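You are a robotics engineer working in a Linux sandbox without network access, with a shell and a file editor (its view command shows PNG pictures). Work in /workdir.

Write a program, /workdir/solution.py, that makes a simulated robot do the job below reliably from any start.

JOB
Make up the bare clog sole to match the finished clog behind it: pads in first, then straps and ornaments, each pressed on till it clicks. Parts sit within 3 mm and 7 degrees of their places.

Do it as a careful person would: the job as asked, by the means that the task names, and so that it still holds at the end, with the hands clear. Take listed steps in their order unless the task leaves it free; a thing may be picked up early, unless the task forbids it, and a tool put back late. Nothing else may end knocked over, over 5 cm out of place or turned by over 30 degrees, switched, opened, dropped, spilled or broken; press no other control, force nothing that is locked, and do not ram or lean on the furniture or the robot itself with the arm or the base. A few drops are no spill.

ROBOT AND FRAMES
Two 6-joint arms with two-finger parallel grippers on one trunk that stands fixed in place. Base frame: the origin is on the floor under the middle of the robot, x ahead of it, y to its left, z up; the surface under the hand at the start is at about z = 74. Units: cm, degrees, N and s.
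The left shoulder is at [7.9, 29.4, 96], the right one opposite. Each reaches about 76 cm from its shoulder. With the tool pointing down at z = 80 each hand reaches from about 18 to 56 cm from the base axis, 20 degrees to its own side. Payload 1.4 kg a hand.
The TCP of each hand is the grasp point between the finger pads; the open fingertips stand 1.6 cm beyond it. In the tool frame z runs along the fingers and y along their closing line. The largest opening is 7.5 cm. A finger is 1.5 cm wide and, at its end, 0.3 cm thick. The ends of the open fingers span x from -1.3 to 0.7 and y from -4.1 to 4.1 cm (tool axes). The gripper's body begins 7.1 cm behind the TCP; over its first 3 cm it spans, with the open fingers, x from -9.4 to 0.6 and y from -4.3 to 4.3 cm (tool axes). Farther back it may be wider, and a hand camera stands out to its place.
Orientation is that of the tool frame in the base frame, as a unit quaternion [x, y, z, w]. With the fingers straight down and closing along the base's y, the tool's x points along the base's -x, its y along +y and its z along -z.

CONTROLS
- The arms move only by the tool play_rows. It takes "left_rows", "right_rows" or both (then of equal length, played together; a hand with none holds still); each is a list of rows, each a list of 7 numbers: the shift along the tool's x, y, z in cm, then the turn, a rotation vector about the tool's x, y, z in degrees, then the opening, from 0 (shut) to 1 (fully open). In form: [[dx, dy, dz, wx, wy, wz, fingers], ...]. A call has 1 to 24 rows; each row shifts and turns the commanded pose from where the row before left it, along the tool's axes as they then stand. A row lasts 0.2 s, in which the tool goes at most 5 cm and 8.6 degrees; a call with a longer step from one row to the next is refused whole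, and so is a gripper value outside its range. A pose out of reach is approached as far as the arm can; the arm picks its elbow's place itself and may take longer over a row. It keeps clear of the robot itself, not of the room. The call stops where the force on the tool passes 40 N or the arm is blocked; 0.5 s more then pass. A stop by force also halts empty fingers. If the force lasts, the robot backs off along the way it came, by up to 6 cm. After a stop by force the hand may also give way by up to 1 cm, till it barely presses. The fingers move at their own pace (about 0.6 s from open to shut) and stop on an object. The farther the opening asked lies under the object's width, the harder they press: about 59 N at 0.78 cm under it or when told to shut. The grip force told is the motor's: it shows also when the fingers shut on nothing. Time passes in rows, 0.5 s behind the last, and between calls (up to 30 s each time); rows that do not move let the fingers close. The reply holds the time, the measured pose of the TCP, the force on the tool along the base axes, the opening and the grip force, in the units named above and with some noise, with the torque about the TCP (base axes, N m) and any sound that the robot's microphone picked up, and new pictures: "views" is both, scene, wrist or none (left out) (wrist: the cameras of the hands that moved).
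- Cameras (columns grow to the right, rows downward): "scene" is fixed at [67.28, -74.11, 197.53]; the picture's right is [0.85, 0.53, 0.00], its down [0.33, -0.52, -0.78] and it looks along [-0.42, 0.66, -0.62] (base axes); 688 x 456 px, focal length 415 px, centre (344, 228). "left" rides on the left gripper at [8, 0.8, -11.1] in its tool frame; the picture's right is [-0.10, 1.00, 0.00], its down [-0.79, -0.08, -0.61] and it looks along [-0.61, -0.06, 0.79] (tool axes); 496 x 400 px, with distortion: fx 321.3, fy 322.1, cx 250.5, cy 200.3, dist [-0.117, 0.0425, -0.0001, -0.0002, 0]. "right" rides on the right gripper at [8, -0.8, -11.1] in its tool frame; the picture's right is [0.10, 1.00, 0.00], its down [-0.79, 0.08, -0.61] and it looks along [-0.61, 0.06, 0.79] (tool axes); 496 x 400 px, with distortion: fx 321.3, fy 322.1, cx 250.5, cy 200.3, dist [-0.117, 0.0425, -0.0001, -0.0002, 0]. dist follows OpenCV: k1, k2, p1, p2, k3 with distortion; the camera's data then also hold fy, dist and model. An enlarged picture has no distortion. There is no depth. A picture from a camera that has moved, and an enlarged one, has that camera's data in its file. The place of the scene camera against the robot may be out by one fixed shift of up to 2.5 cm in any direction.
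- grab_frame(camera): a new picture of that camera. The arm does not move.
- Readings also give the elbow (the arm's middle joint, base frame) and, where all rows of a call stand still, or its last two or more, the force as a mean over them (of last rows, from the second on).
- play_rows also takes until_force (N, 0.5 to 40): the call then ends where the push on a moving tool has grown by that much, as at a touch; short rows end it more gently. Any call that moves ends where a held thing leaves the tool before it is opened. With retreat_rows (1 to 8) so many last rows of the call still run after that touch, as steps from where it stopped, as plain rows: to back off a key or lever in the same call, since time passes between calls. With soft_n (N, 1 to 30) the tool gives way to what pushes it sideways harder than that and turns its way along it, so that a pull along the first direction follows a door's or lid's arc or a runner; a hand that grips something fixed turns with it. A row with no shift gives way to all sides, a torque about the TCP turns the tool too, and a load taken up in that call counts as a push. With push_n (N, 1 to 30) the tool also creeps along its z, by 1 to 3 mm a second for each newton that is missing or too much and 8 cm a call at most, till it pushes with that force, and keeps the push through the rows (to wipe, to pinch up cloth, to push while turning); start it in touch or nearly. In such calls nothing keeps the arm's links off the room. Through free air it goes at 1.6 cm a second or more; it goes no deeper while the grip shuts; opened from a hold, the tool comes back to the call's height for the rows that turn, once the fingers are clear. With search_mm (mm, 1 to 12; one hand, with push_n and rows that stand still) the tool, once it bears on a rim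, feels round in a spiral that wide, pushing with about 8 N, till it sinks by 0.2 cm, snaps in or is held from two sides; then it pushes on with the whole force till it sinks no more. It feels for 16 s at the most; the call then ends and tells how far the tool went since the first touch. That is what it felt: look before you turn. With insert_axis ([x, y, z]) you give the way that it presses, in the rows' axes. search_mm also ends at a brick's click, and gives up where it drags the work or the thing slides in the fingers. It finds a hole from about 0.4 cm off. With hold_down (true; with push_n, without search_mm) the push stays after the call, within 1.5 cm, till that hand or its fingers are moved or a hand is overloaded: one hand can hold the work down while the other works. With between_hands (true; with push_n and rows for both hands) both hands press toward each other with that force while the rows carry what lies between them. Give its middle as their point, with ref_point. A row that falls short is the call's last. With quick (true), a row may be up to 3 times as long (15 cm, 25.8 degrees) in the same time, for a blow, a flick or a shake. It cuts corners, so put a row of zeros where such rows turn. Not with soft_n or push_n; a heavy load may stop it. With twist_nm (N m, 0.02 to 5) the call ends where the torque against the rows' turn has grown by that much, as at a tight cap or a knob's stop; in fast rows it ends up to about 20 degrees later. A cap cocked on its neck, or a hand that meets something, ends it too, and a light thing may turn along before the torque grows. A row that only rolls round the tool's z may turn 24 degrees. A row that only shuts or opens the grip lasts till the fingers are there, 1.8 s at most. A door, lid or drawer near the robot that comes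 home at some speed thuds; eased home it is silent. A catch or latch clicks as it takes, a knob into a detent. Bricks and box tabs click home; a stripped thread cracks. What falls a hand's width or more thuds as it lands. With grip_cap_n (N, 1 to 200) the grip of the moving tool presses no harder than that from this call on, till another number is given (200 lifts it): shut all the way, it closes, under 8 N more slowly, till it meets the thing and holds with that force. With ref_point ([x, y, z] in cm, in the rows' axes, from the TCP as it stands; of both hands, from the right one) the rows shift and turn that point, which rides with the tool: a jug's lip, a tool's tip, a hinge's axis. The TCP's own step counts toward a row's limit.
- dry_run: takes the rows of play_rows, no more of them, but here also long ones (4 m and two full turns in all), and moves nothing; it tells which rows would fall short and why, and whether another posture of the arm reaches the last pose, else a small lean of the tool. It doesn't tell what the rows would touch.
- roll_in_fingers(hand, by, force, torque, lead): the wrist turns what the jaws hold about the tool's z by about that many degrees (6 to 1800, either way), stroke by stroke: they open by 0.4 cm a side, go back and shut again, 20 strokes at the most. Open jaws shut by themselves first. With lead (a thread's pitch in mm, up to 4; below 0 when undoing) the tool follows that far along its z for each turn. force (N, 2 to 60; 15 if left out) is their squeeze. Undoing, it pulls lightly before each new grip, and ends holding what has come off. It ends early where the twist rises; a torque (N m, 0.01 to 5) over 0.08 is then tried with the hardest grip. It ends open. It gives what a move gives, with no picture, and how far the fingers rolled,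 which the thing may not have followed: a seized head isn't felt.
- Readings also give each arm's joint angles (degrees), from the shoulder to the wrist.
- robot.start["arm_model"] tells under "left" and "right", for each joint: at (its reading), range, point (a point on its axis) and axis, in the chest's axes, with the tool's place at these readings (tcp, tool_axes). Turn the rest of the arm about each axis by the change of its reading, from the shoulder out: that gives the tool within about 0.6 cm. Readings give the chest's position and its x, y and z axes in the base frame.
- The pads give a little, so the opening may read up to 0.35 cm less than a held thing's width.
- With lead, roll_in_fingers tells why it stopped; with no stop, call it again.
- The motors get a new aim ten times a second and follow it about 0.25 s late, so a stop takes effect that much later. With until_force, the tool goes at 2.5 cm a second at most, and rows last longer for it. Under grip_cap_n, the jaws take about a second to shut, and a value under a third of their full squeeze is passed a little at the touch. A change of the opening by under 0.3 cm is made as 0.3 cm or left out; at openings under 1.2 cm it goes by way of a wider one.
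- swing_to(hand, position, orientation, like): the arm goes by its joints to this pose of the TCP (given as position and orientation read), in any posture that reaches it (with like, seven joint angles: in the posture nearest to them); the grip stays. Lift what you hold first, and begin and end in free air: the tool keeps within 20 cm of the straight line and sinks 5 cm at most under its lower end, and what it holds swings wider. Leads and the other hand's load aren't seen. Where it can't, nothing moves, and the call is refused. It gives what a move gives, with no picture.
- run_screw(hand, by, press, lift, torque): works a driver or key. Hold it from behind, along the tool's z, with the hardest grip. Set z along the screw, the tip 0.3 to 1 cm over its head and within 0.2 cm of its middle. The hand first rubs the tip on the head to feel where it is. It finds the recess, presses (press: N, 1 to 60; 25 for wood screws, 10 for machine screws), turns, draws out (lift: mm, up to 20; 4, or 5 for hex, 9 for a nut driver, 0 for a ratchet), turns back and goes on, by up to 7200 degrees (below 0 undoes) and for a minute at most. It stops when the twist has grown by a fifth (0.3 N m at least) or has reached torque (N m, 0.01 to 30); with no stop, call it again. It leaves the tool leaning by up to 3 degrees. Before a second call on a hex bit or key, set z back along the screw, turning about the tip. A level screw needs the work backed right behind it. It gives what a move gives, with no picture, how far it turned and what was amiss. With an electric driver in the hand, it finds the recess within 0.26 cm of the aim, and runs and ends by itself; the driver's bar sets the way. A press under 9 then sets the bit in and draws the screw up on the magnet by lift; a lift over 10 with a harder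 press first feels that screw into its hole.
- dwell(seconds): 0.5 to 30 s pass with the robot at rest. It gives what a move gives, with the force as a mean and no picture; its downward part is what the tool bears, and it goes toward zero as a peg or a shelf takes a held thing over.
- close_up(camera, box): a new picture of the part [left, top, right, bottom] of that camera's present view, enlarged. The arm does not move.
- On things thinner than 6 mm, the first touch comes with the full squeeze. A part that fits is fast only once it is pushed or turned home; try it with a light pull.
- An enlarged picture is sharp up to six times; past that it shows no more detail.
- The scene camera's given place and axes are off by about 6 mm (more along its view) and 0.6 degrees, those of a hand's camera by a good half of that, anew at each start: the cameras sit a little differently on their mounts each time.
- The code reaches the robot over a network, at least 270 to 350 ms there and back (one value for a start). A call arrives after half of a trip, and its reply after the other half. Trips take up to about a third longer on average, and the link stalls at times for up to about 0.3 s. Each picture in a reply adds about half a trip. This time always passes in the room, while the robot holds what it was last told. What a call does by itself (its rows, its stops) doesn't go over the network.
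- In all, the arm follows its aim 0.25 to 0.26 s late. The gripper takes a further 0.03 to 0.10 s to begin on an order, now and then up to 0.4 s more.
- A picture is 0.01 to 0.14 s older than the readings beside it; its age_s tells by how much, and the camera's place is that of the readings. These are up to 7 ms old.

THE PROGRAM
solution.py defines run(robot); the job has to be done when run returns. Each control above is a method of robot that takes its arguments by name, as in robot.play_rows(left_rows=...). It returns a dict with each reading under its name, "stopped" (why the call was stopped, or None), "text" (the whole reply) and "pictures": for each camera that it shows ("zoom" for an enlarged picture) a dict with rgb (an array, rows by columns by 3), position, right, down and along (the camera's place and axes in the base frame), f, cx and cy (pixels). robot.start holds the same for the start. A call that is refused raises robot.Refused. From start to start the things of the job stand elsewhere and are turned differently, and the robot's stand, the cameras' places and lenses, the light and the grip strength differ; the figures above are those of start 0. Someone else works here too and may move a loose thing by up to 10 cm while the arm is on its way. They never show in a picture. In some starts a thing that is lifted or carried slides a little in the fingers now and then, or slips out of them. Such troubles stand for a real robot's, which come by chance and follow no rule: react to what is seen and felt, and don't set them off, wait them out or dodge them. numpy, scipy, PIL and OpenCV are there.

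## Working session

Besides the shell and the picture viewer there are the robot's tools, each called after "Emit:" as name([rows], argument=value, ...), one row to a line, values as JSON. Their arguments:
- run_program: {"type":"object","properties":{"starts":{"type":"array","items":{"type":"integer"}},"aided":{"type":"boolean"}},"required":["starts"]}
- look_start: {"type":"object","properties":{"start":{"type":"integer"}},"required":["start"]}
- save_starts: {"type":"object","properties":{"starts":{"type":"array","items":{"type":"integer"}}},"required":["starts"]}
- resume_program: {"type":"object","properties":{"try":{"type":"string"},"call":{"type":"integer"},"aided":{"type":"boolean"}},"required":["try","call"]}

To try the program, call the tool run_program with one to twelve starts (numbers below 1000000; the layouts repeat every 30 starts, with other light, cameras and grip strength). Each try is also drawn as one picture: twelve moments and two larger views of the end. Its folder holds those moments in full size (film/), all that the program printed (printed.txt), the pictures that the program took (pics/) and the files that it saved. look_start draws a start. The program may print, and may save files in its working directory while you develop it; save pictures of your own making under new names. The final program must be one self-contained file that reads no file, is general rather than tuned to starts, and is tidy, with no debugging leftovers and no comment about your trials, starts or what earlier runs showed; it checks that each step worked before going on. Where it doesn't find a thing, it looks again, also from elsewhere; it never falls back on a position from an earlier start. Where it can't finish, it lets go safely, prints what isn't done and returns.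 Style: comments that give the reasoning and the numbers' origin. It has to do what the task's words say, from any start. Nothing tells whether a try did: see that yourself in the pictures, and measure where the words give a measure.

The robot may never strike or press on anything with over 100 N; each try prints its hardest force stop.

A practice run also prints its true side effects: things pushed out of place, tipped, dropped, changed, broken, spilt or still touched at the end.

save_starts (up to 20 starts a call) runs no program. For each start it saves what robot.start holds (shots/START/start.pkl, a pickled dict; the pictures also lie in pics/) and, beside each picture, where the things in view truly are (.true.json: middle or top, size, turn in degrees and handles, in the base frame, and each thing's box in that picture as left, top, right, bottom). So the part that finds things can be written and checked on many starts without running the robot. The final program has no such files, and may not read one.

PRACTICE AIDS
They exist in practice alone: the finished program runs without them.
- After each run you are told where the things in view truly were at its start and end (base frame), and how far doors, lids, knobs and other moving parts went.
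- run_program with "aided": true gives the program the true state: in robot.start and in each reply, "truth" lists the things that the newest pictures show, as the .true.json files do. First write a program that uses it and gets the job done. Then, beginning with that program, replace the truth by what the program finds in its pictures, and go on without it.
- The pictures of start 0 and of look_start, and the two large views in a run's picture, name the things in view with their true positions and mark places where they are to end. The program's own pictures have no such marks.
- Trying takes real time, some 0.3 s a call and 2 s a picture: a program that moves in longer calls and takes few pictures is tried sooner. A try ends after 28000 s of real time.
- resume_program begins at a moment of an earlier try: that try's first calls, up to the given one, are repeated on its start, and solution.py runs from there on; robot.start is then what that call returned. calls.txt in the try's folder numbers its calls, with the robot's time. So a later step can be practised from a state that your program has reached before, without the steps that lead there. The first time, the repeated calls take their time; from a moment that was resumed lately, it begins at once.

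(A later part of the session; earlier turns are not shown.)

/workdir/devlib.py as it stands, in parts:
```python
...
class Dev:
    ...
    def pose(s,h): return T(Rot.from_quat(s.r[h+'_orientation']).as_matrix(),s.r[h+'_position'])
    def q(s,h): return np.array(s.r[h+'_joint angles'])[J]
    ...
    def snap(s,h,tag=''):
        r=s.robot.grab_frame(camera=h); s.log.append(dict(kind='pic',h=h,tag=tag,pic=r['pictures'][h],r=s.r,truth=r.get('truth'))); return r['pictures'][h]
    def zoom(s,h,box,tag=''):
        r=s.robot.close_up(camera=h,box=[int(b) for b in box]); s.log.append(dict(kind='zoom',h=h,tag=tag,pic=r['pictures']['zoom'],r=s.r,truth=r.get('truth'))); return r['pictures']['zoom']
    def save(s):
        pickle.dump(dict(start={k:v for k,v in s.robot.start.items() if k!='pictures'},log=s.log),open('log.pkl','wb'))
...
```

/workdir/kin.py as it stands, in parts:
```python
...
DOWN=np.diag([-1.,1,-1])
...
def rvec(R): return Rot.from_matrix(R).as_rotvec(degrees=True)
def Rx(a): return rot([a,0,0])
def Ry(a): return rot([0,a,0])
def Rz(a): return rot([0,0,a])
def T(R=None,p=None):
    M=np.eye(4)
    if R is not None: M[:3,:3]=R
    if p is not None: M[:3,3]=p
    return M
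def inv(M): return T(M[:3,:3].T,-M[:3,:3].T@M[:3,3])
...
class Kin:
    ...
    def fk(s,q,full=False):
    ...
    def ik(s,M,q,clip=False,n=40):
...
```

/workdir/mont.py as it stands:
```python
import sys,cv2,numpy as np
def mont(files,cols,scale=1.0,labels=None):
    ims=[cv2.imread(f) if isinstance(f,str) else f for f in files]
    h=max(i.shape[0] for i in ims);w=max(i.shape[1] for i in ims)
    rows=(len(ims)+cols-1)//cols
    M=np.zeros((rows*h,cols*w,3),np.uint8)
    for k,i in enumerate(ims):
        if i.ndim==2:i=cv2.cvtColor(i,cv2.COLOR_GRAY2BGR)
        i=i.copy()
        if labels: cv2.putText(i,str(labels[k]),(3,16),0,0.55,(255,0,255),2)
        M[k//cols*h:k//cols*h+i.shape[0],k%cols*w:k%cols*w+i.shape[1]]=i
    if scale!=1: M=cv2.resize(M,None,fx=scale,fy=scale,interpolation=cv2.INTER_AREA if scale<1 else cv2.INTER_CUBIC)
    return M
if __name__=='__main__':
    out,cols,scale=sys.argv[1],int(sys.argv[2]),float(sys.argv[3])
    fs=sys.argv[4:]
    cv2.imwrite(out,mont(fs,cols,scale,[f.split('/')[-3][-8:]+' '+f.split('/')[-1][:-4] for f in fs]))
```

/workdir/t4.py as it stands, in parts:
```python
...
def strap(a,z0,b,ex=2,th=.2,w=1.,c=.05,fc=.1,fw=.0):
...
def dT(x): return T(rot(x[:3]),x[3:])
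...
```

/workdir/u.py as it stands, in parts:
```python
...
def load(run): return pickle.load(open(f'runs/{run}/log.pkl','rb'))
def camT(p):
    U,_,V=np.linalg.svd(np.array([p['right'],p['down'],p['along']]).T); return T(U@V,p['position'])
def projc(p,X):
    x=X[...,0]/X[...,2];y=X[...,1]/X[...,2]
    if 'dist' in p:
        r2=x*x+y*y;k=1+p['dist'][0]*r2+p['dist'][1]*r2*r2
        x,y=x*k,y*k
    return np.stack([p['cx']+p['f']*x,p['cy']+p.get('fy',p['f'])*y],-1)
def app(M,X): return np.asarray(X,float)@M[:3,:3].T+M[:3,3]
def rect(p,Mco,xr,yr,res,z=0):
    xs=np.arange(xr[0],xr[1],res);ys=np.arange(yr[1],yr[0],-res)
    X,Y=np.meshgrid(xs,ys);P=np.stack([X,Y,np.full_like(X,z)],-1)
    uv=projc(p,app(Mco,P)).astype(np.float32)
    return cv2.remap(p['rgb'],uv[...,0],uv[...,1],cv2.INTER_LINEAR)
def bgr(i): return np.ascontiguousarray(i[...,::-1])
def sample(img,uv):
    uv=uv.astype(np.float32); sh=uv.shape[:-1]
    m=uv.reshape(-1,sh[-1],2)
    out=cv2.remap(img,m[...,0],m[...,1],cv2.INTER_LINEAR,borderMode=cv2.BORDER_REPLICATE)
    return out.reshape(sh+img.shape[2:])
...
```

View /workdir/v/a.png

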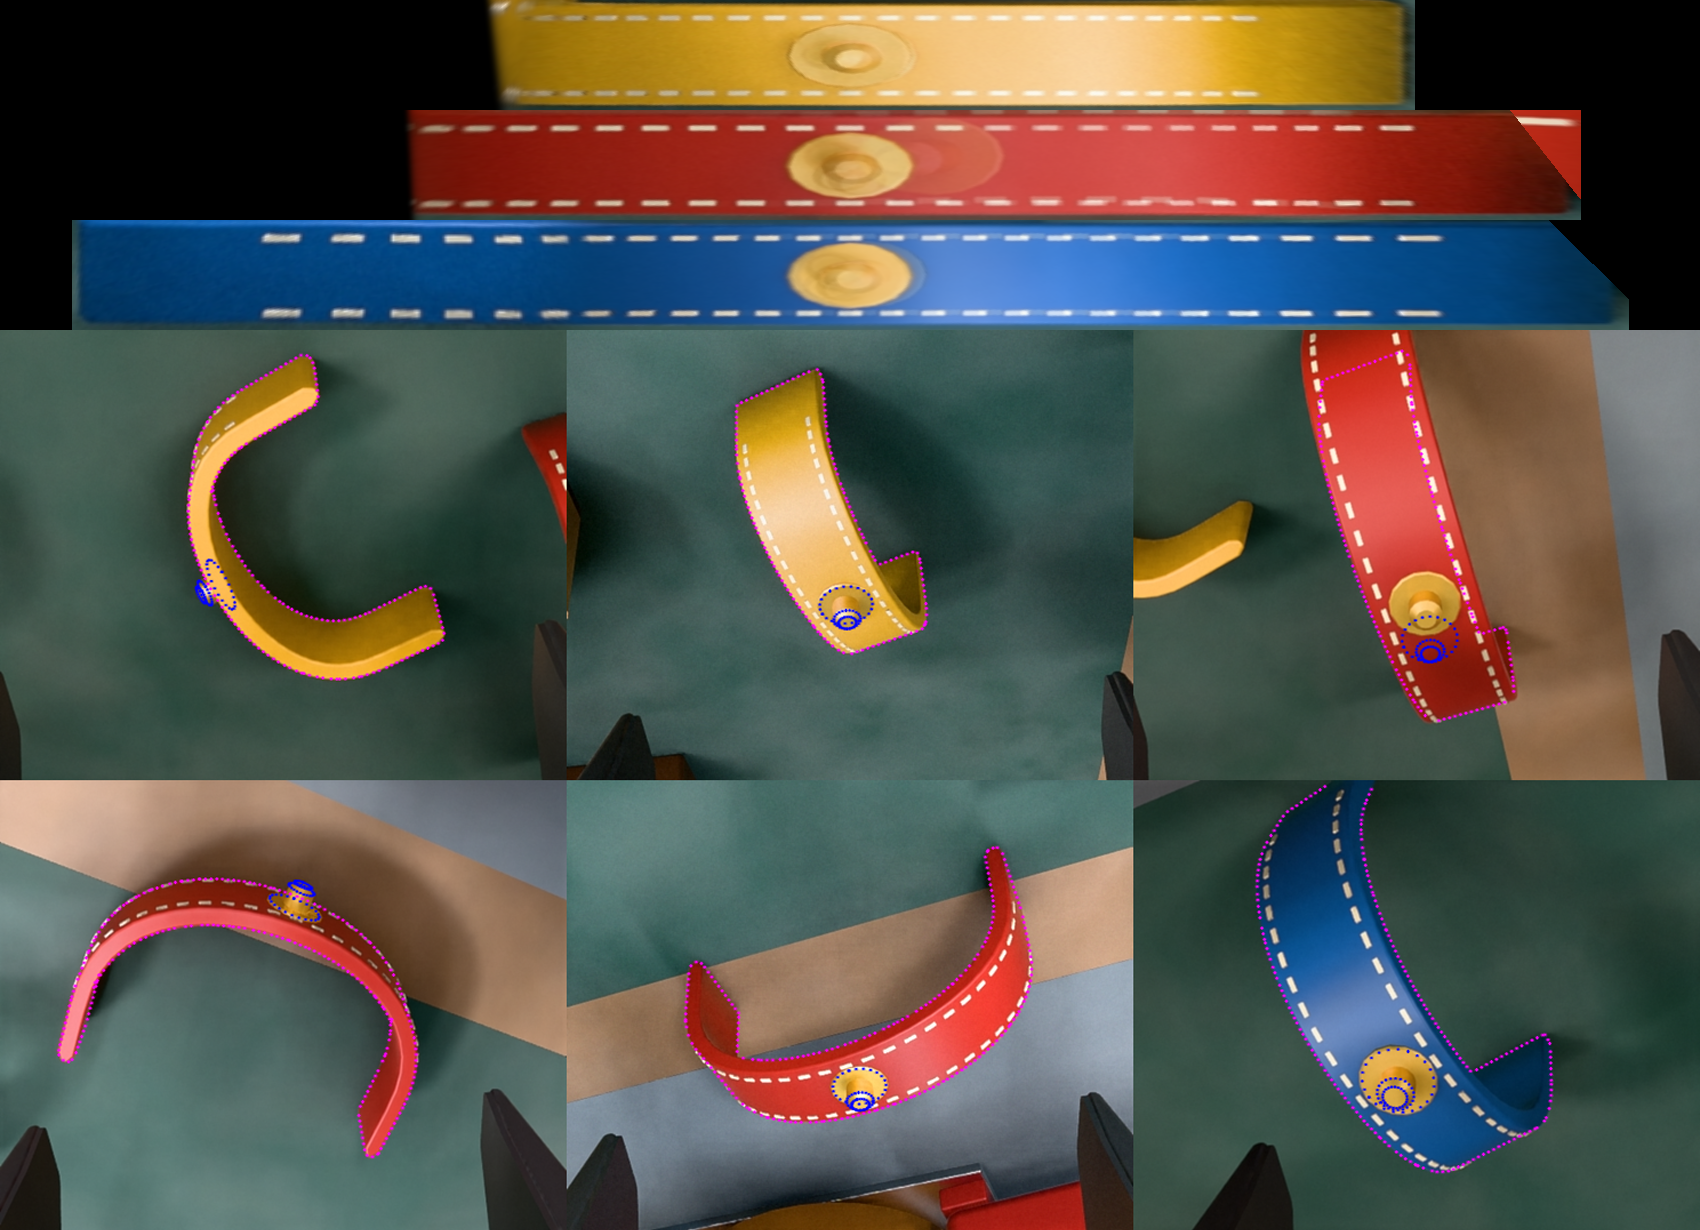

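```bash
cd /workdir; cat > t6.py <<'E'
from t4 import *
D=pickle.load(open('straps.pkl','rb'))
S0={'yellow':[0,.385,.76,1.125,1.475,1.82,2.145,2.455,2.765,3.05,3.33,3.62,3.955],'red':[0,.5,.99,1.48,1.96,2.42,2.86,3.29,3.72,4.14,4.56,4.98,5.46],'blue':[0,.42,.835,1.25,1.67,2.09,2.53,2.97,3.43,3.935,4.455,5.03,5.685]}
def blobs(p):
    g=cv2.GaussianBlur(p['rgb'].min(2).astype(np.float32),(0,0),.6); th=g-cv2.morphologyEx(g,cv2.MORPH_OPEN,np.ones((11,11)))
    pk=cv2.dilate(th,np.ones((7,7))); m=((th>.5*pk)&(pk>20)).astype(np.uint8)
    n,lab,st,cen=cv2.connectedComponentsWithStats(m); w=(th-.5*pk+1)*m; ys,xs=np.indices(g.shape)
    W=np.bincount(lab.ravel(),w.ravel())[1:]; c=np.stack([np.bincount(lab.ravel(),(w*a).ravel())[1:]/W for a in(xs,ys)],1)
    return c[(st[1:,4]>4)&(st[1:,4]<200)]
for name,(a,x,V) in D.items():
    z0,b,ex=x[:3]
    t=np.linspace(0,np.pi,2001)
    y=np.r_[a,a*np.sign(np.cos(t))*abs(np.cos(t))**(2/ex),-a]; z=np.r_[0,z0+b*abs(np.sin(t))**(2/ex),0]
    s=np.r_[0,np.cumsum(np.hypot(np.diff(y),np.diff(z)))]; s-=s[-1]/2
    S=-np.array(S0[name]);f=lambda S:np.stack([np.interp(S,s,y),np.interp(S,s,z)],1); d=f(S+.02)-f(S-.02);d/=np.linalg.norm(d,axis=1)[:,None]; N=np.stack([d[:,1],-d[:,0]],1); YZ=f(S)+.21*N
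    def pts(YZ,xx): return np.array([[sx*xx,sy*q[0],q[1]] for sx in(-1,1) for sy in(-1,1) for q in YZ])
    NN=pts(N,0); ob=[]
    for p,M,me in V:
        P=pts(YZ,.745); v=inv(M)[:3,3]-P; v/=np.linalg.norm(v,axis=1)[:,None]; c=blobs(p); u=projc(p,app(M,P))
        dd=np.linalg.norm(u[:,None]-c[None],axis=2); ok=((v*NN).sum(1)>.3)&(dd.min(1)<3)
        if (ok.sum()>=.6*((v*NN).sum(1)>.3).sum()): ob.append((p,M,me,ok,c[dd.argmin(1)][ok]))
    def res(z):
        m_=strap(a,z[0],z[1],z[2],.2,1.,z[3],.1,0);PP=pts(z[5:31].reshape(13,2),z[4]);o=[(z[5:31]-YZ.ravel())*1]
        for i,(p,M,(E,t,m,n),ok,c) in enumerate(ob):
            M=M@dT(z[31+6*i:37+6*i]); P=m_.V[E[:,0]]*(1-t[:,None])+m_.V[E[:,1]]*t[:,None]
            o+=[((projc(p,app(M,P))-m)*n).sum(1)*.5,(projc(p,app(M,PP[ok]))-c).ravel()]
        return np.concatenate(o)
    r=least_squares(res,np.r_[x[:3],.04,.745,YZ.ravel(),np.zeros(6*len(ob))],loss='cauchy',f_scale=.4,max_nfev=20)
    z=r.x; Q=z[5:31].reshape(13,2); print(name,len(ob),z[:5],np.median(abs(r.fun)));print(Q.T)
    PP=pts(Q,z[4]); print([round(float(np.median(abs(projc(p,app(M@dT(z[31+6*i:37+6*i]),PP[ok]))-c))),2) for i,(p,M,me,ok,c) in enumerate(ob) if ok.sum()])
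    print('phi',np.degrees(np.arctan2((np.clip(Q[:,1]-z[0],0,9)/(z[1]+.21))**(z[2]/2),(abs(Q[:,0])/(a+.21))**(z[2]/2))), '\nrad',(abs(Q[:,0]/(a+.21))**z[2]+abs((Q[:,1]-z[0])/(z[1]+.21))**z[2])**(1/z[2]))
E
python3 t6.py
cat > t7.py <<'E'
from u import *
L=load('007_start2'); ims=[]
for n in('flower ornament','brass ornament'):
    t=[t for t in L['start']['truth'] if t['name']==n][0]
    for e in [e for e in L['log'] if e['kind']=='zoom' and e['tag']==n][::2]:
        p=e['pic']; ims.append(bgr(rect(p,inv(camT(p))@T(Rz(t['yaw']),[*t['centre'][:2],74.8]),(-2.5,2.5),(-2.5,2.5),0.0125)))
cv2.imwrite('v/a.png',mont(ims,4))
E
python3 t7.py
```

```text
yellow 7 [1.534 2.138 2.158 0.045 0.751] 0.07682765336834008
[[-0.     0.392  0.774  1.148  1.506  1.841  2.148  2.423  2.667  2.866  3.018  3.13   3.186]
 [ 3.894  3.873  3.827  3.751  3.649  3.518  3.356  3.163  2.945  2.699  2.412  2.108  1.76 ]]
[0.04, 0.08, 0.09, 0.05]
phi [90.    84.041 77.461 70.573 63.544 56.502 49.397 42.243 35.031 27.816 20.175 12.589  4.588] 
rad [1.005 1.001 0.999 0.997 0.998 1.    1.002 1.003 1.005 1.006 1.002 1.003 1.001]
red 9 [1.571 3.173 2.146 0.047 0.752] 0.10968371509829747
[[-0.     0.516  1.023  1.517  1.987  2.427  2.831  3.191  3.506  3.767  3.969  4.109  4.185]
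 [ 4.971  4.951  4.884  4.777  4.623  4.431  4.196  3.922  3.607  3.258  2.861  2.421  1.901]]
[0.09, 0.2, 0.07, 0.05, 0.06, 0.07, 0.1]
phi [90.    83.987 77.359 70.472 63.448 56.415 49.351 42.294 35.179 28.067 20.706 13.109  4.72 ] 
rad [1.005 1.004 1.002 1.001 1.001 1.002 1.004 1.005 1.006 1.007 1.005 1.001 0.998]
blue 8 [1.685 4.248 2.156 0.045 0.753] 0.09911253804264414
[[0.    0.439 0.871 1.292 1.692 2.065 2.408 2.715 2.981 3.201 3.373 3.495 3.562]
 [6.175 6.146 6.058 5.913 5.711 5.452 5.144 4.778 4.365 3.89  3.367 2.781 2.096]]
[0.09, 0.09, 0.05, 0.09, 0.08, 0.09, 0.08]
phi [90.    84.05  77.434 70.532 63.51  56.426 49.35  42.216 35.099 27.815 20.431 12.724  4.394] 
rad [1.007 1.006 1.003 1.002 1.001 1.001 1.002 1.003 1.005 1.003 1.002 1.    0.999]
```

View /workdir/v/a.png

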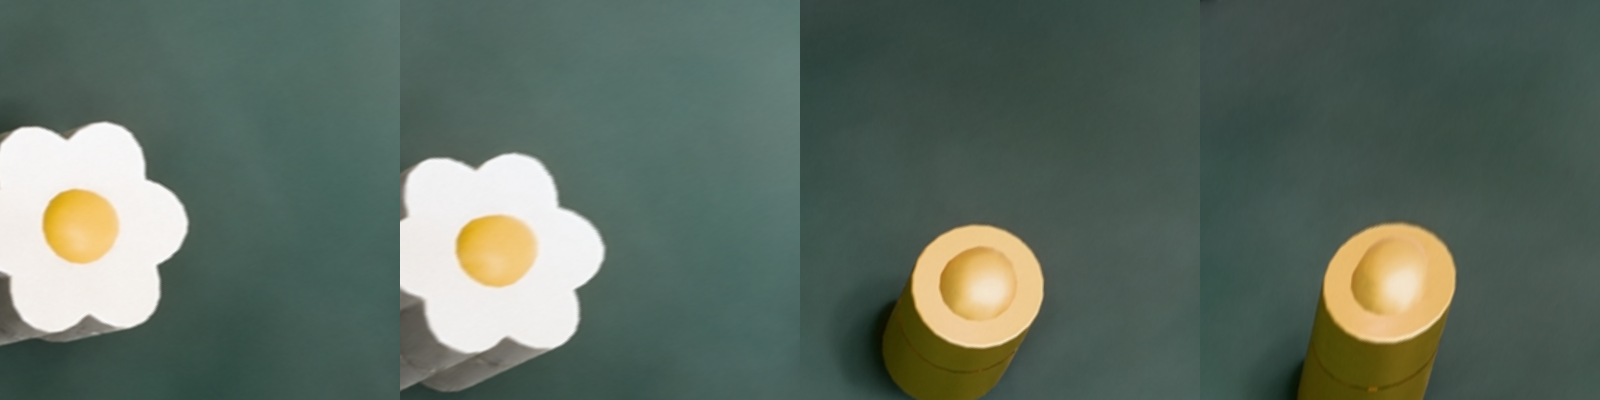

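```bash
cd /workdir
cat >> devlib.py <<'E'
def goq(s,h,q,f=None,quiet=True,**kw):
    if f is not None: s.f[h]=f
    k=s.kin[h]; q0,_=k.ik(s.cmd[h],s.q(h)); M=k.fk(q)
    n=1
    while True:
        Ms=[s.cmd[h]]+[k.fk(q0+(q-q0)*(i+1)/n) for i in range(n)]
        D=[inv(a)@b for a,b in zip(Ms,Ms[1:])]
        if max(np.linalg.norm(x[:3,3]) for x in D)<3.5 and max(np.linalg.norm(rvec(x[:3,:3])) for x in D)<8: break
        n+=1
    rows=[[float(v) for v in [*x[:3,3],*rvec(x[:3,:3]),s.f[h]]] for x in D]
    while rows:
        s.r=s.robot.play_rows(**{h+'_rows':rows[:24]},**kw); rows=rows[24:]
    s.cmd[h]=M; qm,_=k.ik(s.pose(h),s.q(h))
    s.log.append(dict(kind='go',h=h,cmd=M,qc=q,qm=qm,q0=q0,r=s.r))
    if np.abs(qm-q).max()>2.5 or not quiet: print('goq',h,np.round(q,1),'dq',np.round(qm-q,2),s.r['stopped'],[l for l in s.r['text'].split('\n') if 'short' in l])
Dev.goq=goq
def solve(s,h,M,margin=5):
    k=s.kin[h]; az=np.degrees(np.arctan2(M[1,3]-k.pt[0][1],M[0,3]-k.pt[0][0]))
    q,e=k.ik(M,[az*k.ax[0][2],40,80,55,90,0],True)
    if e>.01 or np.min(np.r_[q-k.rng[:,0],k.rng[:,1]-q])<margin or q[2]<18: return None
    return q
Dev.solve=solve
def proj(pic,P):
    d=np.asarray(P,float)-pic['position']; x=d@pic['right']/(d@pic['along']); y=d@pic['down']/(d@pic['along'])
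    r2=x*x+y*y; k=1+pic['dist'][0]*r2+pic['dist'][1]*r2*r2
    return np.array([pic['cx']+pic['f']*x*k,pic['cy']+pic['f']*y*k])
def box(c,w):
    h=w*400/496; x=np.clip(c[0]-w/2,0,496-w); y=np.clip(c[1]-h/2,0,400-h); return [x,y,x+w,y+h]
E
cat > exp.py <<'E'
def run(robot):
    d=Dev(robot); rng=np.random.default_rng(1)
    park={'left':T(DOWN,[26,42,98]),'right':T(DOWN,[26,-40,98])}
    s=d.truth['bare clog sole']; c=np.array(s['centre'])+Rz(s['yaw'])[:,0]*3+[0,0,1.7]
    for h,o in(('left','right'),('right','left')):
        d.goq(o,d.solve(o,park[o]))
        n=0
        for it in range(3000):
            R=Rz(rng.uniform(-90,90))@Ry(rng.uniform(-35,12))@Rx(rng.uniform(-25,25))@DOWN; up=rng.uniform(9,18)
            M=T(R,c-R@np.array([8-(11.1+up)*0.38,0,up]))
            if M[2,3]<86 or M[0,3]>c[0]+3: continue
            q=d.solve(h,M)
            if q is None: continue
            d.goq(h,q); d.snap(h,'sole'); n+=1
            if n>=22: break
    d.goq('right',d.solve('right',park['right']))
    for h in('left','right'):
        M=T(DOWN,[c[0]-16,c[1]+(12 if h=='left' else -14),88]); q=d.solve(h,M)
        if q is None: continue
        for f in(1,.5,.25,0):
            d.goq(h,q,f=f); d.goq(h,q); d.snap(h,'fing'); d.zoom(h,[140,120,360,297],'fing')
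        d.goq(h,d.solve(h,park[h]),f=1)
    d.save()
E
cat kin.py devlib.py exp.py > solution.py
```

```text
(no output)
```

Emit:
run_program(starts=[11,12,17], aided=true)

```text
start 11: the program ran to its end; ended at 176 s after 125 calls; force stops 0; side effects: none; picture: runs/008_start11/film.png
truly, at the start (base frame, cm): bare clog sole middle [42.7, 10.8, 75.7], turned -85.0 degrees; round clog pad middle [55.2, 2.6, 74.4], turned -104.0 degrees; long clog pad middle [42.4, -8.5, 74.4], turned -100.0 degrees; yellow clog strap middle [56.5, 22.7, 75.0], turned 85.0 degrees; brass ornament middle [27.8, 12.0, 74.4], turned -83.0 degrees; red clog strap middle [62.3, 35.1, 76.8], turned -60.0 degrees; flower ornament middle [31.5, -12.9, 74.4], turned 58.0 degrees; blue clog strap middle [40.4, 26.5, 77.4], turned -91.0 degrees; brass ornament middle [42.5, -16.9, 74.4], turned -87.0 degrees; red tape gun middle [45.7, 54.2, 76.9], turned 5.0 degrees; small brown carton right bottom flap middle [34.1, 74.5, 74.4], turned to -0.0 degrees (shut 90.0, open 0.0); small brown carton back bottom flap middle [33.7, 78.0, 75.1], turned to 0.0 degrees (shut 90.0, open 0.0); small brown carton right wall middle [42.3, 74.5, 74.4], turned to 2.0 degrees (shut 90.0, open 0.0); small brown carton back wall middle [42.3, 78.0, 75.1], turned to 178.0 degrees (shut 90.0, open 0.0); small brown carton right top flap middle [50.6, 74.5, 74.4], turned to -0.0 degrees (shut 90.0, open 0.0)
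truly, at the end (base frame, cm): bare clog sole middle [42.7, 10.8, 75.7], turned -85.0 degrees; round clog pad middle [55.2, 2.6, 74.4], turned -104.0 degrees; long clog pad middle [42.4, -8.5, 74.4], turned -100.0 degrees; yellow clog strap middle [56.5, 22.7, 75.0], turned 85.0 degrees; brass ornament middle [27.8, 12.0, 74.4], turned -83.0 degrees; red clog strap middle [62.3, 35.1, 76.8], turned -60.0 degrees; flower ornament middle [31.5, -12.9, 74.4], turned 58.0 degrees; blue clog strap middle [40.4, 26.5, 77.4], turned -91.0 degrees; brass ornament middle [42.5, -16.9, 74.4], turned -87.0 degrees; knob rose middle [44.3, -42.0, 74.4], turned -90.0 degrees; keyhole shield middle [43.8, -48.0, 74.4], turned -90.0 degrees; latch follower middle [44.3, -54.2, 75.1], turned -90.0 degrees; red tape gun middle [45.7, 54.2, 76.9], turned 5.0 degrees; latch bolt middle [50.4, -49.3, 74.9], turned -90.0 degrees; dead bolt middle [56.3, -50.8, 75.2], turned -90.0 degrees; snib slide middle [62.0, -43.7, 75.0], turned -90.0 degrees
truly, parts that move: small brown carton right bottom flap turns from 90 (shut) to 0 (open) degrees: -0 at the start, -0 to -0 on the way, -0 at the end; small brown carton back bottom flap turns from 90 (shut) to 0 (open) degrees: 0 at the start, 0 to 0 on the way, 0 at the end; small brown carton right wall turns from 90 (shut) to 0 (open) degrees: 2 at the start, 2 to 2 on the way, 2 at the end; small brown carton back wall turns from 90 (shut) to 0 (open) degrees: 178 at the start, 178 to 178 on the way, 178 at the end; small brown carton right top flap turns from 90 (shut) to 0 (open) degrees: -0 at the start, -0 to -0 on the way, -0 at the end

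start 12: the program ran to its end; ended at 165 s after 125 calls; force stops 0; side effects: none; picture: runs/008_start12/film.png
truly, at the start (base frame, cm): bare clog sole middle [49.5, 16.1, 75.7], turned -72.0 degrees; round clog pad middle [52.9, -2.8, 74.4], turned -65.0 degrees; long clog pad middle [43.3, -4.0, 74.4], turned -84.0 degrees; yellow clog strap middle [43.4, 33.1, 76.2], turned -95.0 degrees; brass ornament middle [28.0, 13.0, 74.4], turned -90.0 degrees; red clog strap middle [52.0, 38.3, 76.8], turned -82.0 degrees; flower ornament middle [33.6, 7.7, 74.4], turned 131.0 degrees; blue clog strap middle [35.0, 32.1, 77.4], turned -117.0 degrees; brass ornament middle [38.3, -9.2, 74.4], turned 126.0 degrees; keyhole shield middle [43.8, -43.0, 74.4], turned -90.0 degrees; latch follower middle [44.3, -49.2, 75.1], turned -90.0 degrees; knob rose middle [44.3, -37.0, 74.4], turned -90.0 degrees; latch bolt middle [50.4, -44.3, 74.9], turned -90.0 degrees; dead bolt middle [56.3, -45.8, 75.2], turned -90.0 degrees; snib slide middle [62.0, -38.7, 75.0], turned -90.0 degrees; green lever plate middle [62.5, -56.7, 75.8], turned -90.0 degrees
truly, at the end (base frame, cm): bare clog sole middle [49.5, 16.1, 75.7], turned -72.0 degrees; round clog pad middle [52.9, -2.8, 74.4], turned -65.0 degrees; long clog pad middle [43.3, -4.0, 74.4], turned -84.0 degrees; yellow clog strap middle [43.4, 33.1, 76.2], turned -95.0 degrees; brass ornament middle [28.0, 13.0, 74.4], turned -90.0 degrees; red clog strap middle [52.0, 38.3, 76.8], turned -82.0 degrees; flower ornament middle [33.6, 7.7, 74.4], turned 131.0 degrees; blue clog strap middle [35.0, 32.1, 77.4], turned -117.0 degrees; brass ornament middle [38.3, -9.2, 74.4], turned 126.0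 degrees; keyhole shield middle [43.8, -43.0, 74.4], turned -90.0 degrees; knob rose middle [44.3, -37.0, 74.4], turned -90.0 degrees; latch follower middle [44.3, -49.2, 75.1], turned -90.0 degrees; latch bolt middle [50.4, -44.3, 74.9], turned -90.0 degrees; red tape gun middle [45.7, 59.2, 76.9], turned 5.0 degrees; dead bolt middle [56.3, -45.8, 75.2], turned -90.0 degrees; snib slide middle [62.0, -38.7, 75.0], turned -90.0 degrees
truly, parts that move: small brown carton right bottom flap turns from 90 (shut) to 0 (open) degrees: -0 at the start, -0 to -0 on the way, -0 at the end
goq right [ 44.2  64.   22.5  72.9  87.5 -36. ] dq [ 0.35 -1.79  2.95 -1.86  0.42  0.38] None []

start 17: the program ran to its end; ended at 174 s after 125 calls; force stops 0; side effects: none; picture: runs/008_start17/film.png
truly, at the start (base frame, cm): bare clog sole middle [44.5, 7.2, 75.7], turned -105.0 degrees; round clog pad middle [34.7, -20.7, 74.4], turned 60.0 degrees; long clog pad middle [34.6, -11.0, 74.4], turned -36.0 degrees; yellow clog strap middle [42.1, 24.1, 76.2], turned -73.0 degrees; brass ornament middle [30.3, 1.5, 74.4], turned -67.0 degrees; red clog strap middle [45.6, 33.4, 76.8], turned -102.0 degrees; flower ornament middle [31.9, -4.3, 74.4], turned 166.0 degrees; blue clog strap middle [32.8, 25.8, 77.4], turned -123.0 degrees; brass ornament middle [41.0, -21.6, 74.4], turned -82.0 degrees; knob rose middle [39.3, -47.0, 74.4], turned -90.0 degrees; keyhole shield middle [38.8, -53.0, 74.4], turned -90.0 degrees; finished clog middle [62.8, 5.5, 82.8], turned -90.0 degrees; latch bolt middle [45.4, -54.3, 74.9], turned -90.0 degrees; pattern riser middle [62.8, 5.5, 76.0], turned -90.0 degrees; snib slide middle [57.0, -48.7, 75.0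], turned -90.0 degrees; dead bolt middle [51.3, -55.8, 75.2], turned -90.0 degrees
truly, at the end (base frame, cm): bare clog sole middle [44.5, 7.2, 75.7], turned -105.0 degrees; round clog pad middle [34.7, -20.7, 74.4], turned 60.0 degrees; long clog pad middle [34.6, -11.0, 74.4], turned -36.0 degrees; yellow clog strap middle [42.1, 24.1, 76.2], turned -73.0 degrees; brass ornament middle [30.3, 1.5, 74.4], turned -67.0 degrees; red clog strap middle [45.6, 33.4, 76.8], turned -102.0 degrees; flower ornament middle [31.9, -4.3, 74.4], turned 166.0 degrees; blue clog strap middle [32.8, 25.8, 77.4], turned -123.0 degrees; brass ornament middle [41.0, -21.6, 74.4], turned -82.0 degrees; knob rose middle [39.3, -47.0, 74.4], turned -90.0 degrees; red tape gun middle [40.7, 49.2, 76.9], turned 5.0 degrees; keyhole shield middle [38.8, -53.0, 74.4], turned -90.0 degrees; latch follower middle [39.3, -59.2, 75.1], turned -90.0 degrees; latch bolt middle [45.4, -54.3, 74.9], turned -90.0 degrees; dead bolt middle [51.3, -55.8, 75.2], turned -90.0 degrees; small brown carton back bottom flap middle [28.7, 73.0, 75.1], turned to 0.0 degrees (shut 90.0, open 0.0)
truly, parts that move: small brown carton back bottom flap turns from 90 (shut) to 0 (open) degrees: 0 at the start, 0 to 0 on the way, 0 at the end; small brown carton back wall turns from 90 (shut) to 0 (open) degrees: 178 at the start, 178 to 178 on the way, 178 at the end; small brown carton back top flap turns from 90 (shut) to 0 (open) degrees: 0 at the start, 0 to 0 on the way, 0 at the end; small brown carton right wall turns from 90 (shut) to 0 (open) degrees: 2 at the start, 2 to 2 on the way, 2 at the end; small brown carton right bottom flap turns from 90 (shut) to 0 (open) degrees: -0 at the start,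 -0 to -0 on the way, -0 at the end
```

```bash
cd /workdir; cat > t8.py <<'E'
from u import *
V,Ms,par=pickle.load(open('ba.pkl','rb'))
px=np.array([(1336,287),(1331,225),(1315,192),(1285,165),(1220,122),(1155,92),(1085,76),(950,57),(850,70),(770,91),(700,110),(550,147),(450,146),(350,151),(270,157),(180,186),(130,207),(98,230),(83,260),(77,305),(82,352),(100,385),(135,412),(180,432),(265,460),(350,473),(450,480),(550,484),(700,513),(780,530),(860,541),(950,546),(1050,523),(1155,492),(1230,455),(1290,410),(1315,385),(1331,350),(1336,287)],float)
Q=np.c_[px[:,0]*.02-14,6-px[:,1]*.02]
s=np.r_[0,np.cumsum(np.linalg.norm(np.diff(Q,axis=0),axis=1))]; S=np.arange(0,s[-1],.1)
P=np.c_[np.interp(S,s,Q[:,0]),np.interp(S,s,Q[:,1]),0*S]; t=np.roll(P,-3,0)-np.roll(P,3,0); t/=np.linalg.norm(t,axis=1)[:,None]; N=np.c_[t[:,1],-t[:,0],0*S]
O=[]
for e,M in list(zip(V,Ms))[:13]:
    if e['kind']!='zoom' and 0: continue
    p=e['pic']; d=np.arange(-.35,.351,.01); uv=projc(p,app(M,P[:,None]+N[:,None]*d[None,:,None]))
    c=sample(p['rgb'].astype(np.float32),uv); g=cv2.GaussianBlur(c.mean(2),(0,0),2); dg=g[:,:-2]-g[:,2:]; k=dg.argmax(1)
    ok=(uv>2).all((1,2))&(uv[...,0]<493).all(1)&(uv[...,1]<390).all(1)&(c[:,0,0]>170)&(c[:,0,0]>1.2*c[:,0,2])&(abs(d[1:-1][k])<.25)
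    if e['kind']=='zoom': O+= [np.where(ok,d[1:-1][k],np.nan)]*2
    O.append(np.where(ok,d[1:-1][k],np.nan))
o=np.nanmedian(O,0); R=(P+N*o[:,None])[:,:2]*.9987
A=cv2.approxPolyDP(R.astype(np.float32),.02,True)[:,0]; print(len(A),np.nanmedian(np.nanstd(O,0))); print([tuple(round(float(v),2) for v in a) for a in A]); print(R.min(0),R.max(0))
E
python3 t8.py; python3 mont.py v/a.png 4 0.9 $(ls runs/008_start17/pics/*zoom*.png | head -4) $(ls runs/008_start11/pics/*zoom*.png | head -4) $(ls runs/008_start11/pics/*left*.png | tail -4)
```

```text
46 0.012226601977588361
[(12.68, 0.26), (12.58, 1.45), (12.27, 2.17), (11.71, 2.75), (10.88, 3.31), (10.44, 3.56), (9.06, 4.15), (7.7, 4.47), (4.93, 4.84), (3.64, 4.68), (1.89, 4.31), (-1.39, 3.42), (-2.95, 3.05), (-3.35, 3.02), (-5.34, 3.04), (-6.94, 2.97), (-8.53, 2.83), (-9.59, 2.57), (-10.45, 2.3), (-11.28, 1.94), (-12.01, 1.41), (-12.33, 0.79), (-12.43, -0.1), (-12.37, -0.49), (-12.34, -0.99), (-11.96, -1.68), (-11.33, -2.16), (-10.89, -2.39), (-9.78, -2.83), (-8.74, -3.16), (-7.46, -3.36), (-6.17, -3.49), (-4.57, -3.59), (-2.97, -3.65), (-0.24, -4.23), (1.63, -4.57), (3.31, -4.81), (5.0, -4.9), (6.18, -4.66), (7.54, -4.34), (8.97, -3.91), (10.58, -3.1), (11.0, -2.82), (11.79, -2.21), (12.24, -1.68), (12.58, -0.97)]
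[-12.434  -4.897] [12.683  4.841]
```

View /workdir/v/a.png

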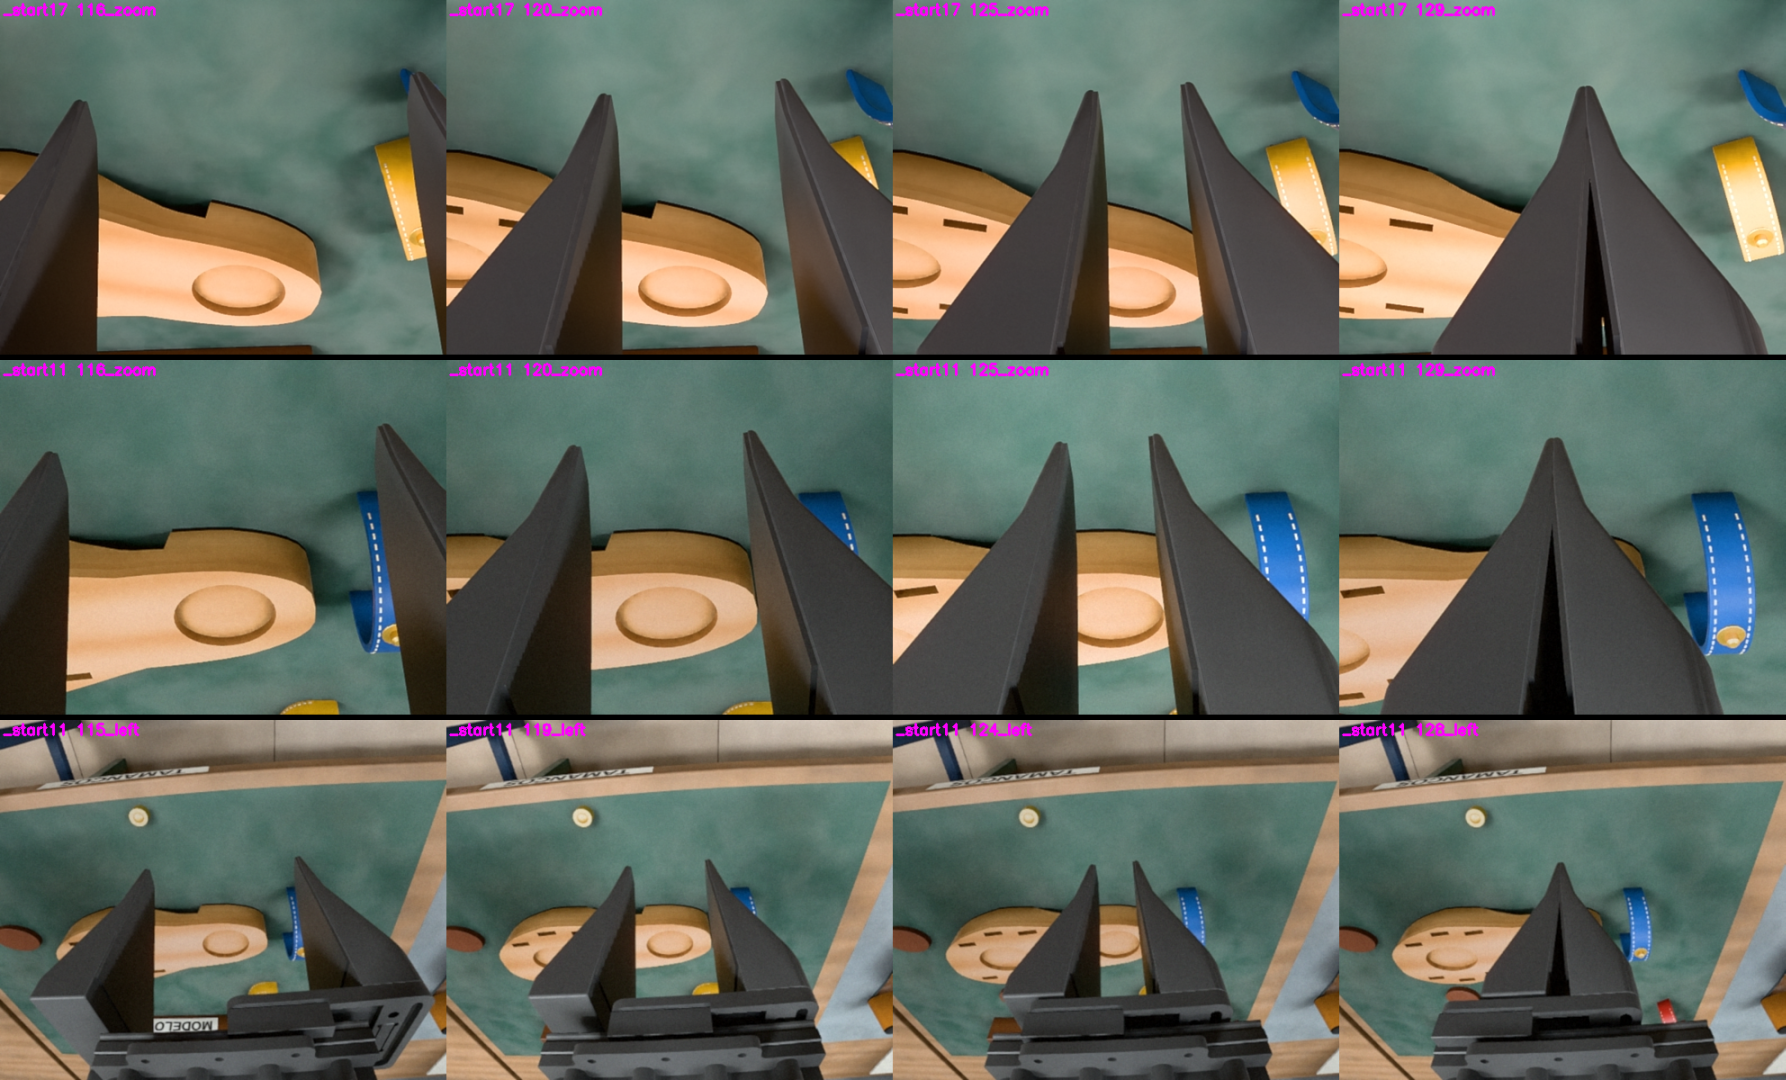

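```bash
cd /workdir; cat > exp.py <<'E'
def run(robot):
    d=Dev(robot)
    park={'left':T(DOWN,[26,42,98]),'right':T(DOWN,[26,-40,98])}
    d.goq('right',d.solve('right',park['right']))
    f=np.array([57.8,5.5,86])
    for yaw,tilt,up in((-20,10,12),(-30,25,13),(-50,15,12)):
        R=Rz(yaw)@Ry(-tilt)@DOWN; M=T(R,f+[0,-4,0]-R@np.array([8-(11.1+up)*0.42,0,up])); q=d.solve('left',M); print(M[:3,3],q)
        if q is not None:
            d.goq('left',q); p=d.snap('left','model'); d.zoom('left',box(proj(p,f+[0,-4,-1]),200),'model')
    c=np.array([36,10,92.])
    d.goq('left',d.solve('left',T(DOWN,c)),f=.4)
    for ly,dist in((0,16),(80,16),(80,26),(0,26),(-60,26)):
        d.goq('left',d.solve('left',T(Rz(ly)@DOWN,c)))
        R=Rz(70)@Ry(-58)@DOWN; tgt=c+[0,0,0 if dist<20 else 6]
        M=T(R,tgt-R@np.array([8-(11.1+dist)*0.47,0,dist])); q=d.solve('right',M,3); print(M[:3,3],q)
        if q is not None:
            d.goq('right',q); p=d.snap('right','hand'); d.zoom('right',box(proj(p,tgt),100 if dist<20 else 260),'hand')
    d.save()
E
cat kin.py devlib.py exp.py > solution.py
```

```text
(no output)
```

Emit:
run_program(starts=[16])

```text
start 16: the program ran to its end; ended at 31 s after 25 calls; force stops 0; side effects: none; picture: runs/009_start16/film.png
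truly, at the start (base frame, cm): bare clog sole middle [36.0, 7.2, 75.7], turned -74.0 degrees; round clog pad middle [38.9, -16.4, 74.4], turned -89.0 degrees; long clog pad middle [30.3, -17.5, 74.4], turned -71.0 degrees; yellow clog strap middle [40.2, 28.7, 76.2], turned -75.0 degrees; red clog strap middle [52.6, 30.4, 76.8], turned -84.0 degrees; flower ornament middle [32.3, -10.8, 74.4], turned -91.0 degrees; blue clog strap middle [25.6, 27.4, 75.0], turned -102.0 degrees; knob rose middle [34.3, -47.0, 74.4], turned -90.0 degrees; finished clog middle [57.8, 5.5, 82.8], turned -90.0 degrees; pattern riser middle [57.8, 5.5, 76.0], turned -90.0 degrees; latch bolt middle [40.4, -54.3, 74.9], turned -90.0 degrees; snib slide middle [52.0, -48.7, 75.0], turned -90.0 degrees; dead bolt middle [46.3, -55.8, 75.2], turned -90.0 degrees; latch follower middle [34.3, -59.2, 75.1], turned -90.0 degrees; thumb nut middle [57.8, -50.0, 74.6], turned -90.0 degrees
truly, at the end (base frame, cm): bare clog sole middle [36.0, 7.2, 75.7], turned -74.0 degrees; round clog pad middle [38.9, -16.4, 74.4], turned -89.0 degrees; yellow clog strap middle [40.2, 28.7, 76.2], turned -75.0 degrees; red clog strap middle [52.6, 30.4, 76.8], turned -84.0 degrees; blue clog strap middle [25.6, 27.4, 75.0], turned -102.0 degrees; finished clog middle [57.8, 5.5, 82.8], turned -90.0 degrees; pattern riser middle [57.8, 5.5, 76.0], turned -90.0 degrees; red tape gun middle [35.7, 49.2, 76.9], turned 5.0 degrees
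[54.26683005  2.78596869 97.52214384] None
[51.37649687  5.20861126 96.88520528] [28.55687217 46.39548302 42.86068263 65.75613887 89.38673122 -1.31560203]
[54.74686537  5.13858417 97.1505999 ] None
[30.50065911 -5.10931492 96.4615044 ] [ 34.05201971 -15.57579192 137.61523452   5.61720871  60.14435394 -21.02073042]
[30.50065911 -5.10931492 96.4615044 ] [ 34.05201971 -15.57579192 137.61523452   5.61720871  60.14435394 -21.02073042]
[ 26.7483214  -15.41877804 103.77487099] [ 11.9237576  -33.55834961 128.28422074  45.02524791  43.96449582 -40.38118874]
[ 26.7483214  -15.41877804 103.77487099] [ 11.9237576  -33.55834961 128.28422074  45.02524791  43.96449582 -40.38118874]
[ 26.7483214  -15.41877804 103.77487099] [ 11.9237576  -33.55834961 128.28422074  45.02524791  43.96449582 -40.38118874]
```

```bash
cd /workdir; python3 mont.py v/a.png 3 1 $(ls runs/009_start16/pics/*zoom*.png)
```

```text
(no output)
```

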